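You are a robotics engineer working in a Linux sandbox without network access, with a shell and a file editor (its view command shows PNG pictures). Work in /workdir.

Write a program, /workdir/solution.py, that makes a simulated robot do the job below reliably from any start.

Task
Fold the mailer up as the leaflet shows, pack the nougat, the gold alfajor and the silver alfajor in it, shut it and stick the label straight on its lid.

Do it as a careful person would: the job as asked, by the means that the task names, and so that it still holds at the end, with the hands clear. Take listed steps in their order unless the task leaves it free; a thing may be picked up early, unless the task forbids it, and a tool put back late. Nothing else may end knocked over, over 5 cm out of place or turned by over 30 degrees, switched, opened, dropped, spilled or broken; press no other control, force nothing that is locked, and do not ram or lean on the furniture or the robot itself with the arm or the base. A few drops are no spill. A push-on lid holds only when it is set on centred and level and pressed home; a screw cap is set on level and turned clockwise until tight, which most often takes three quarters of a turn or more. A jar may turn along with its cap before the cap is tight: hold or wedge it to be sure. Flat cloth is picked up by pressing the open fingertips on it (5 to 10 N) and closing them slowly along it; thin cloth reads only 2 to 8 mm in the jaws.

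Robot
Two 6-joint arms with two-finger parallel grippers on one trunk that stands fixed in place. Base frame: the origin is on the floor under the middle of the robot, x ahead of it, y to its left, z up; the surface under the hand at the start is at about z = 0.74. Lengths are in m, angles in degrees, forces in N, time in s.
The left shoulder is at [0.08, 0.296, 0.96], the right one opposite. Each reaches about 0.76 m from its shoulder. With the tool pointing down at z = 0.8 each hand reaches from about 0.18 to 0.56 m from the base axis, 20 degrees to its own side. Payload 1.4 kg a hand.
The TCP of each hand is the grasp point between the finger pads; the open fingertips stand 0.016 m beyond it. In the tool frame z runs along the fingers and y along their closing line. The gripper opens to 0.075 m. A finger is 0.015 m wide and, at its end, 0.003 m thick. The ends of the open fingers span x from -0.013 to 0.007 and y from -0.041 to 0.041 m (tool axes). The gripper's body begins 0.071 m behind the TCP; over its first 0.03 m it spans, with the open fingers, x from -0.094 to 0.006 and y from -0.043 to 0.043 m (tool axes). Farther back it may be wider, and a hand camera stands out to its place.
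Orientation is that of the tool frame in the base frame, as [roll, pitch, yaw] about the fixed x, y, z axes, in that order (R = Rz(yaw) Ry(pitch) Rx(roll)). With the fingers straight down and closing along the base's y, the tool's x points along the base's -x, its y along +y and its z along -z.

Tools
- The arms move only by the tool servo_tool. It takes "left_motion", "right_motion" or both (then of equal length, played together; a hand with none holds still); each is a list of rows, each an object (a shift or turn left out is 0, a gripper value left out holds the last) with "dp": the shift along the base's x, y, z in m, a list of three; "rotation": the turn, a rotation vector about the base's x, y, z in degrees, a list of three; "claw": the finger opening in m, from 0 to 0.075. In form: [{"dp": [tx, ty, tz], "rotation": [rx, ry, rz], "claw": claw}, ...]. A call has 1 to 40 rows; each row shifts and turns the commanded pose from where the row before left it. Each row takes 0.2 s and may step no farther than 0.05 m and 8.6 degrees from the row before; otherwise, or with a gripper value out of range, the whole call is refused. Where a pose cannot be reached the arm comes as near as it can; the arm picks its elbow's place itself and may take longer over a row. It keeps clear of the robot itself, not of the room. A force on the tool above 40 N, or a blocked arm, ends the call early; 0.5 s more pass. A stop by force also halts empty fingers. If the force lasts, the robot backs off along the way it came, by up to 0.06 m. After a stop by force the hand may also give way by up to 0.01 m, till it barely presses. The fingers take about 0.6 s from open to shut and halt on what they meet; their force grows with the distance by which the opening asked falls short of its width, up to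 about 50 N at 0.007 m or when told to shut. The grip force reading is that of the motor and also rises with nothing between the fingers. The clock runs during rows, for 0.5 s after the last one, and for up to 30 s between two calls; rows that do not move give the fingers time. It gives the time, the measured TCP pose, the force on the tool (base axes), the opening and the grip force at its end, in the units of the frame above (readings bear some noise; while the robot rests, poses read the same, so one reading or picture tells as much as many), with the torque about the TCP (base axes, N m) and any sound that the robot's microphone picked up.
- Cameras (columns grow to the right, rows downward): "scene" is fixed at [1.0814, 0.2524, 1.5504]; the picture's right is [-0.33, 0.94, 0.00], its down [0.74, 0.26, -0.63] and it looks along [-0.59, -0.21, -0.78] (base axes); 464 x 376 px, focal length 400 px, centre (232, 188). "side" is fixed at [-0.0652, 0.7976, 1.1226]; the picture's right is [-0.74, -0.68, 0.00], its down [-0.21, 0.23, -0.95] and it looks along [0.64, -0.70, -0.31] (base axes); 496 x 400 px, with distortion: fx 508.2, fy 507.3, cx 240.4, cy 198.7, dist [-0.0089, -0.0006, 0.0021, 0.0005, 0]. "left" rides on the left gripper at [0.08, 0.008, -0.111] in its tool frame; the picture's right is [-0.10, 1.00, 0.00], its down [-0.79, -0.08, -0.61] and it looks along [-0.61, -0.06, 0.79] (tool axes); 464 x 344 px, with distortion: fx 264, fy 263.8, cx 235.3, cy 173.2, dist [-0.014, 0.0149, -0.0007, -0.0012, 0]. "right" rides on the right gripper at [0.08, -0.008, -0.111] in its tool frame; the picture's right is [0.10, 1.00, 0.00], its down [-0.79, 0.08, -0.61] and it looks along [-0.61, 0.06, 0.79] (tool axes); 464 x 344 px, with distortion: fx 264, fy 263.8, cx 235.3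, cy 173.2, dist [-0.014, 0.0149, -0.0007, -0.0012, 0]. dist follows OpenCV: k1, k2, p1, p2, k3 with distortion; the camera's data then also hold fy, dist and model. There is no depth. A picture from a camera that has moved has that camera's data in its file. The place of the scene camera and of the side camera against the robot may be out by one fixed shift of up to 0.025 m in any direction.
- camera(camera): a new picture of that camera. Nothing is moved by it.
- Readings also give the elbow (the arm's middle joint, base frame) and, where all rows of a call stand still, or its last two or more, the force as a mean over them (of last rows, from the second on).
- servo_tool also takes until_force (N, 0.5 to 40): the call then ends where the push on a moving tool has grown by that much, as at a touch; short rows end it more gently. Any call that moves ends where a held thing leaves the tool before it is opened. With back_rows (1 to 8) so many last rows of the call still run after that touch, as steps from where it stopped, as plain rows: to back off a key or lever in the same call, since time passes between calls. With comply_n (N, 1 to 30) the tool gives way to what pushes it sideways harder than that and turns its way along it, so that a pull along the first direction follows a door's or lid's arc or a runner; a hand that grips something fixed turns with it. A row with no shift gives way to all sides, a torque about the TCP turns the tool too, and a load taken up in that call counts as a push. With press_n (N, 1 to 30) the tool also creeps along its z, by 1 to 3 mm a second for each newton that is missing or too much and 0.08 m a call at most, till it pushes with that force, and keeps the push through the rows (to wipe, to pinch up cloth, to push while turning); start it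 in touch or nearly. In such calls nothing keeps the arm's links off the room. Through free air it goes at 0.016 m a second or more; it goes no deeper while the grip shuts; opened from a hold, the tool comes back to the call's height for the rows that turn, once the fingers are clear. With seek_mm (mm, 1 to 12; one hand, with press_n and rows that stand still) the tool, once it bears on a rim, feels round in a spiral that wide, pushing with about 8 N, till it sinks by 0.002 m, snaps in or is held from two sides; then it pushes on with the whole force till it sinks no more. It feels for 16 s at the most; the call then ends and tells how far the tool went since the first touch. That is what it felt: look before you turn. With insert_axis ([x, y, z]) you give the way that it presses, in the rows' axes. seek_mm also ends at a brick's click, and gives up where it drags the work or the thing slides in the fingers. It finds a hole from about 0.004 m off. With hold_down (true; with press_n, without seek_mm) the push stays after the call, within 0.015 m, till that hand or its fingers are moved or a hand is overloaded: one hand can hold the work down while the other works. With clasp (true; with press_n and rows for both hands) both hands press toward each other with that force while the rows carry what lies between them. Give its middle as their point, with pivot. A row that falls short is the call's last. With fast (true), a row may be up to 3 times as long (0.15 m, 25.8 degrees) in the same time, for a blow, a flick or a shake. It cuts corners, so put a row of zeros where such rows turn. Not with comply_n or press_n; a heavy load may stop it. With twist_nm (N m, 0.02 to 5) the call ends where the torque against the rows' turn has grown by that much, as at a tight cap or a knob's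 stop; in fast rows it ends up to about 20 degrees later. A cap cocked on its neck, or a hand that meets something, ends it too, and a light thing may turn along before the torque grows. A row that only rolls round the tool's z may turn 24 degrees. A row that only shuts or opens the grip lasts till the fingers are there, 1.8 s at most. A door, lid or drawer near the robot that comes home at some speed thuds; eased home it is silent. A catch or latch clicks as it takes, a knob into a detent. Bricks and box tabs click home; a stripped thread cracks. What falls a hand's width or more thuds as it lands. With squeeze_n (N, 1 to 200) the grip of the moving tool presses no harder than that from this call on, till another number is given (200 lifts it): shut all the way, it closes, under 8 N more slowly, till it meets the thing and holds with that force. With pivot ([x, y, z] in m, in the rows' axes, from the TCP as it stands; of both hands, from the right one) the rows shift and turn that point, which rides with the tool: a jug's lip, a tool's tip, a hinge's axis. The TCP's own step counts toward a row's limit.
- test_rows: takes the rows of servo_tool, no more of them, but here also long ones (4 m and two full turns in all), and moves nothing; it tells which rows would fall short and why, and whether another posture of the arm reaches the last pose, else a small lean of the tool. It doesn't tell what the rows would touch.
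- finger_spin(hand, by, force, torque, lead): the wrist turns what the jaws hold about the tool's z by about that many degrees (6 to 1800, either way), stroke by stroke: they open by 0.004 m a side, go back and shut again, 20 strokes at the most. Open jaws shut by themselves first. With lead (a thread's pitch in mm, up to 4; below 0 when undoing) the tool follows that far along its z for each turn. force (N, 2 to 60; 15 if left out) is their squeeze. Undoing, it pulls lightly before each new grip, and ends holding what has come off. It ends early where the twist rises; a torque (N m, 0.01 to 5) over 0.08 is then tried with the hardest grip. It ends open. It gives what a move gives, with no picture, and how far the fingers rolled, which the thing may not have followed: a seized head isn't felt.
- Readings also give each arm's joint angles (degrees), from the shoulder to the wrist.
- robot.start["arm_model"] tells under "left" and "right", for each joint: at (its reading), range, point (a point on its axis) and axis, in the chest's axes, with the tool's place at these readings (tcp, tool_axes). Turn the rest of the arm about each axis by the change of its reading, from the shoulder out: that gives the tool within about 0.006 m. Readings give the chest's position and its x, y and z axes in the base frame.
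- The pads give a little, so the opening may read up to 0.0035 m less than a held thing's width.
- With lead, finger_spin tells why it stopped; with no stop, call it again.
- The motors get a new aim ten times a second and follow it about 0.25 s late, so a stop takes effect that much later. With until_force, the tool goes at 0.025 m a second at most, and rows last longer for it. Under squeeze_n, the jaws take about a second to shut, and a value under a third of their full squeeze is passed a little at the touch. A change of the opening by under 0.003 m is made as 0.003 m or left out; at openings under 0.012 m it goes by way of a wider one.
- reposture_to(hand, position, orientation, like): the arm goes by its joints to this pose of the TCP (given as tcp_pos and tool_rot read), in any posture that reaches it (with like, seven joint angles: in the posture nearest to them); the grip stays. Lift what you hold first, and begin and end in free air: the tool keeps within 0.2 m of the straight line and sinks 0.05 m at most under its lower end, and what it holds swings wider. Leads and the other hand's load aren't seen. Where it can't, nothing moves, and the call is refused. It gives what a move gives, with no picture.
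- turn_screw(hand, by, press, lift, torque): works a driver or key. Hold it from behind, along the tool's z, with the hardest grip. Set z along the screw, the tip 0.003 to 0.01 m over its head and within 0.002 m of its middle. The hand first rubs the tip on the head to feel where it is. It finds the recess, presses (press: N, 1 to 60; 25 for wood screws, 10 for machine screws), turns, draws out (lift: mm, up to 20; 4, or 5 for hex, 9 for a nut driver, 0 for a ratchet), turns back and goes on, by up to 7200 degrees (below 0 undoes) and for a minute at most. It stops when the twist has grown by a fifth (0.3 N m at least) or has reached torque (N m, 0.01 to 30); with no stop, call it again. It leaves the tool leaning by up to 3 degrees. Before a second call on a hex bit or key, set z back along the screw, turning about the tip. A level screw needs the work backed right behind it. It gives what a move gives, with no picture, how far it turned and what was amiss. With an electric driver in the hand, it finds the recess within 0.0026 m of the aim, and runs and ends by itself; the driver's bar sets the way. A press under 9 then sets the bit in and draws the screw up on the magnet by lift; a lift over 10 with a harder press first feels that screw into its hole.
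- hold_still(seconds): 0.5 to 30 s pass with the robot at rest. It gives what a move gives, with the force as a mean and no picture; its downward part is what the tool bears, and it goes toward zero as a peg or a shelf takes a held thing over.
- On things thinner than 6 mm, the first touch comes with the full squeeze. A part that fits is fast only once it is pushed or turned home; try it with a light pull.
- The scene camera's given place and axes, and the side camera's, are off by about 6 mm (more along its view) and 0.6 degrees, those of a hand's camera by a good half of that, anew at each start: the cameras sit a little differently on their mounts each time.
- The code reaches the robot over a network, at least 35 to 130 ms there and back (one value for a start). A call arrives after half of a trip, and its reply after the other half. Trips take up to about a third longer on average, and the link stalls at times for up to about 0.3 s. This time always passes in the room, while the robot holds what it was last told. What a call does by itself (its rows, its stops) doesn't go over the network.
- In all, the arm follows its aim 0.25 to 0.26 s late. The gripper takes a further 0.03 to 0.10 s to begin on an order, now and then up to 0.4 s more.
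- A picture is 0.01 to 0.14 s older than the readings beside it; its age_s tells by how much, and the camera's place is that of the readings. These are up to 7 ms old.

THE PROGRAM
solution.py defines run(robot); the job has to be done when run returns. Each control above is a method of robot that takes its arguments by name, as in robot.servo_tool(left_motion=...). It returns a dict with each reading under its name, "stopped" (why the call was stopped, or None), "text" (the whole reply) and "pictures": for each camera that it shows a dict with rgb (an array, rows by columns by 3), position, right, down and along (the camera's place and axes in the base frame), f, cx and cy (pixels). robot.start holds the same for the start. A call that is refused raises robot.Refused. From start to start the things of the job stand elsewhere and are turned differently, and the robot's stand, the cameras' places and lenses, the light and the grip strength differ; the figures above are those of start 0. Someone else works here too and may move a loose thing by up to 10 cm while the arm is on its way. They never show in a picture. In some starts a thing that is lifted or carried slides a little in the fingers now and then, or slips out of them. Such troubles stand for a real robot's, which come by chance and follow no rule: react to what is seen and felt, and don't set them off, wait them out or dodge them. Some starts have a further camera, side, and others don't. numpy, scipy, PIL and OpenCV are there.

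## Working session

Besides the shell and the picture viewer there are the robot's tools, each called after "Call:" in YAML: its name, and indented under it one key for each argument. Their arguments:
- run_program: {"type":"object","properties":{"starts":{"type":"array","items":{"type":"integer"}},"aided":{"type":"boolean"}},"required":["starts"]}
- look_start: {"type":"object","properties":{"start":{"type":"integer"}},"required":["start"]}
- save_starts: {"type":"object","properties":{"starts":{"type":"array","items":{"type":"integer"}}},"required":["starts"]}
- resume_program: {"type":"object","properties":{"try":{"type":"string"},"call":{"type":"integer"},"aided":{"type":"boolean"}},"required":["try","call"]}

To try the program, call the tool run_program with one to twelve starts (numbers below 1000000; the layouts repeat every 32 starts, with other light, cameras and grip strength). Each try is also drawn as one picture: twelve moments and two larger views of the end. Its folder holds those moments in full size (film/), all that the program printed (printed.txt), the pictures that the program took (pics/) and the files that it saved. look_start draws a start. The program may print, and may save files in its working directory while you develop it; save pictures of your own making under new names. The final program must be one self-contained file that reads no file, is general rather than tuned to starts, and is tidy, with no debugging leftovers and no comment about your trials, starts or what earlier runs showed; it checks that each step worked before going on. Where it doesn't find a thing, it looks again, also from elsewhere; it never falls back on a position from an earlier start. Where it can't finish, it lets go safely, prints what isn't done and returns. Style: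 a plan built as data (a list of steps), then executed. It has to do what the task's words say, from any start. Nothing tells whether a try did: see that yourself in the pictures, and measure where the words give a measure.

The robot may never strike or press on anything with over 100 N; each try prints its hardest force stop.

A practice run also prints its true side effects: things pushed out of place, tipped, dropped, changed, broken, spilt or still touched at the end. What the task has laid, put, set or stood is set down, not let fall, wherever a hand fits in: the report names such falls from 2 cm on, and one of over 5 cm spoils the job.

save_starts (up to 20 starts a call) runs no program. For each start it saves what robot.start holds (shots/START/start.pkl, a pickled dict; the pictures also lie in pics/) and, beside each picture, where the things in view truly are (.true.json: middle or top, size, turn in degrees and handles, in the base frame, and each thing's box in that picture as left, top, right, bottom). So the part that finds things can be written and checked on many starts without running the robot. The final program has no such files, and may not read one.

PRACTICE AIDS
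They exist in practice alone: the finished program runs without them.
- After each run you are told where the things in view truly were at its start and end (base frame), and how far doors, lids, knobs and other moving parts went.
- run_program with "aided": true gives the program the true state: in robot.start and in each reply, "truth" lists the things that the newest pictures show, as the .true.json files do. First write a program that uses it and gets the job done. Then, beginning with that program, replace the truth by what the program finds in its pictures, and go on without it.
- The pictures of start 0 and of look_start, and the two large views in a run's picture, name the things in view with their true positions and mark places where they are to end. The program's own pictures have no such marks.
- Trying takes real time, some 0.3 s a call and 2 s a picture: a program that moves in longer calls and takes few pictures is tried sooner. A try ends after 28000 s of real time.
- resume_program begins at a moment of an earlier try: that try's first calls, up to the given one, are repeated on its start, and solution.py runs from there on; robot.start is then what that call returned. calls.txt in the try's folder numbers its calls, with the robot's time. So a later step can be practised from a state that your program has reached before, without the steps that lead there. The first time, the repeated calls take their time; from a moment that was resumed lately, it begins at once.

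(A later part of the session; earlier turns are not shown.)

View /workdir/v/a.png

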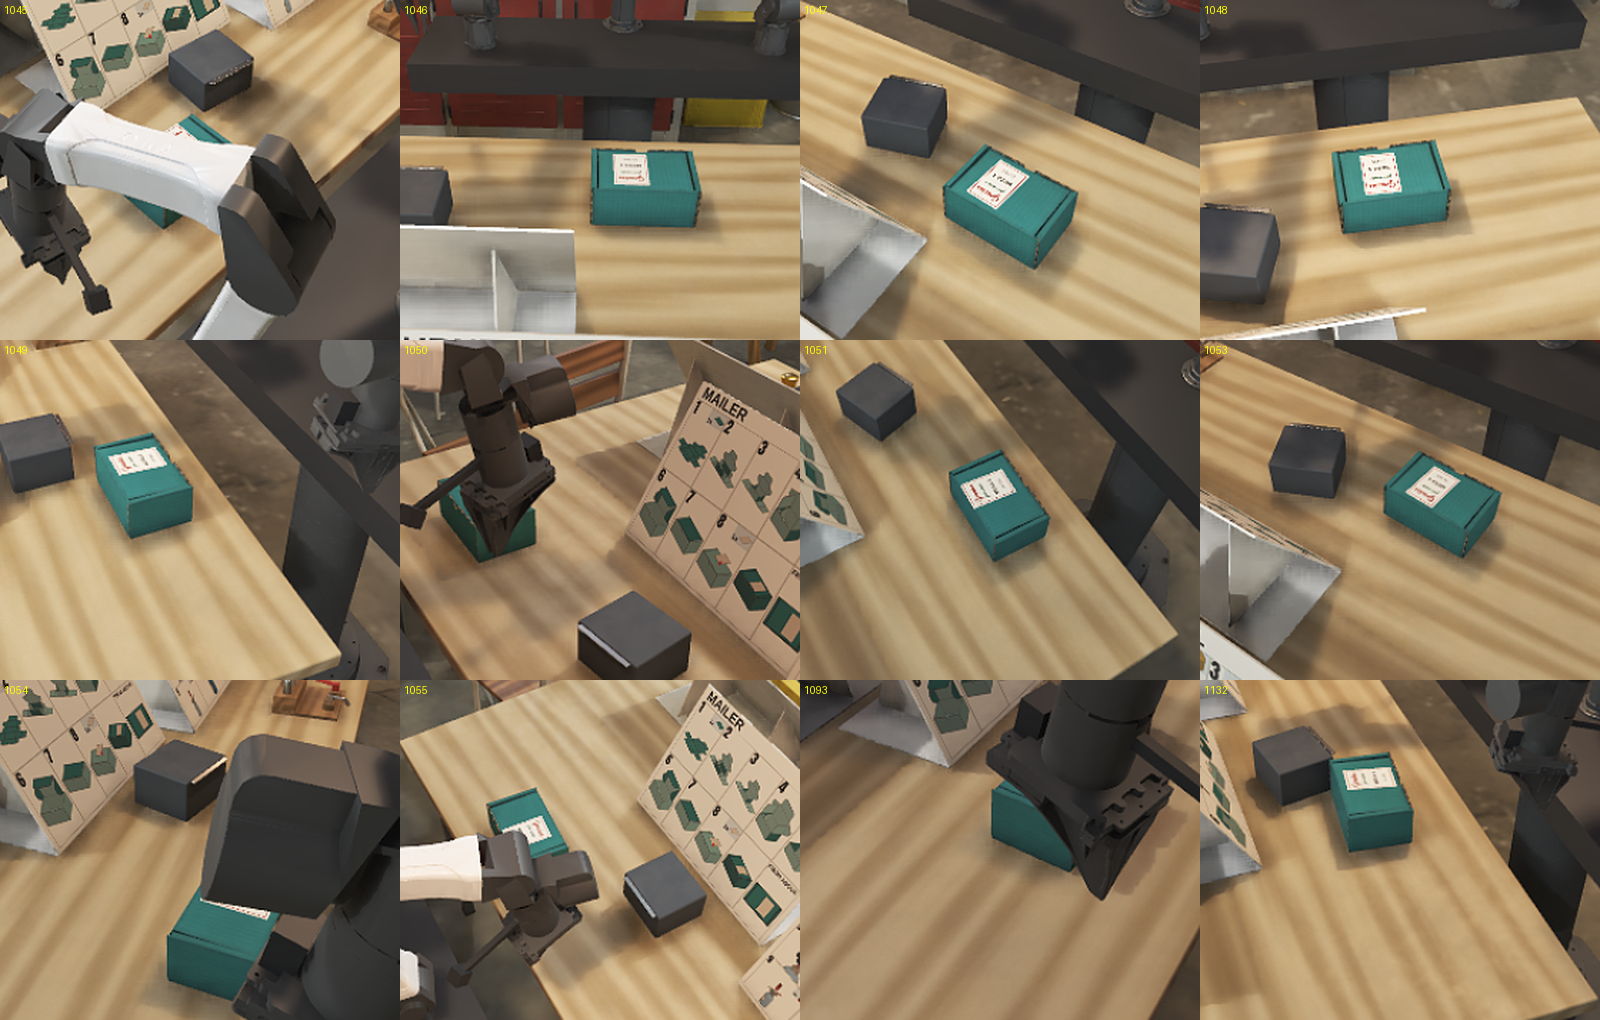

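View /workdir/v/b.png

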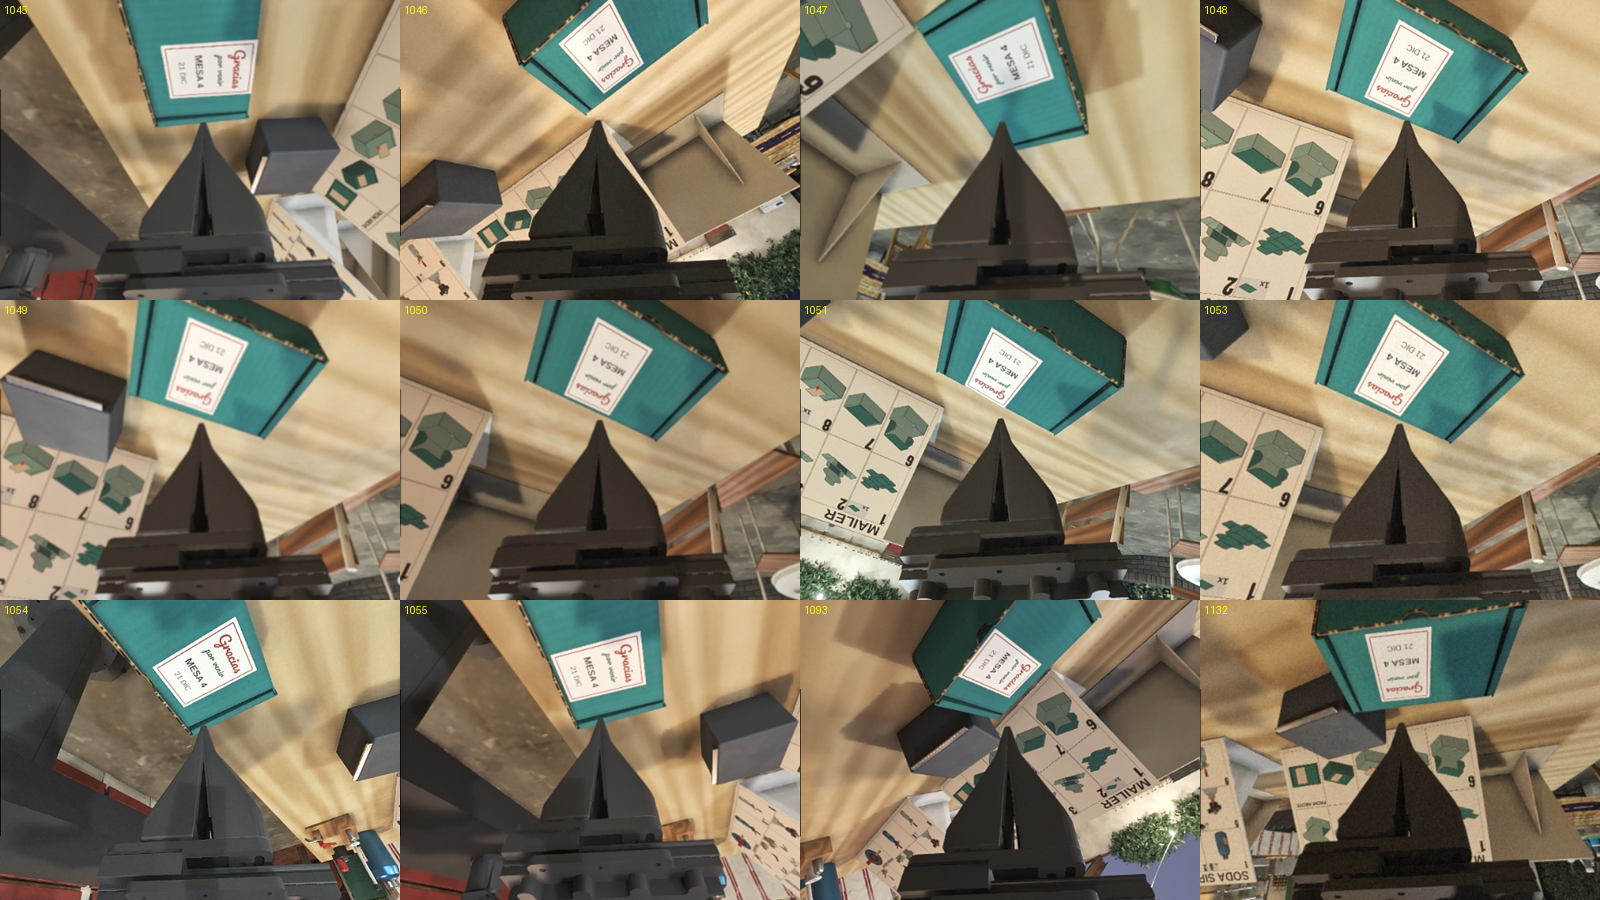

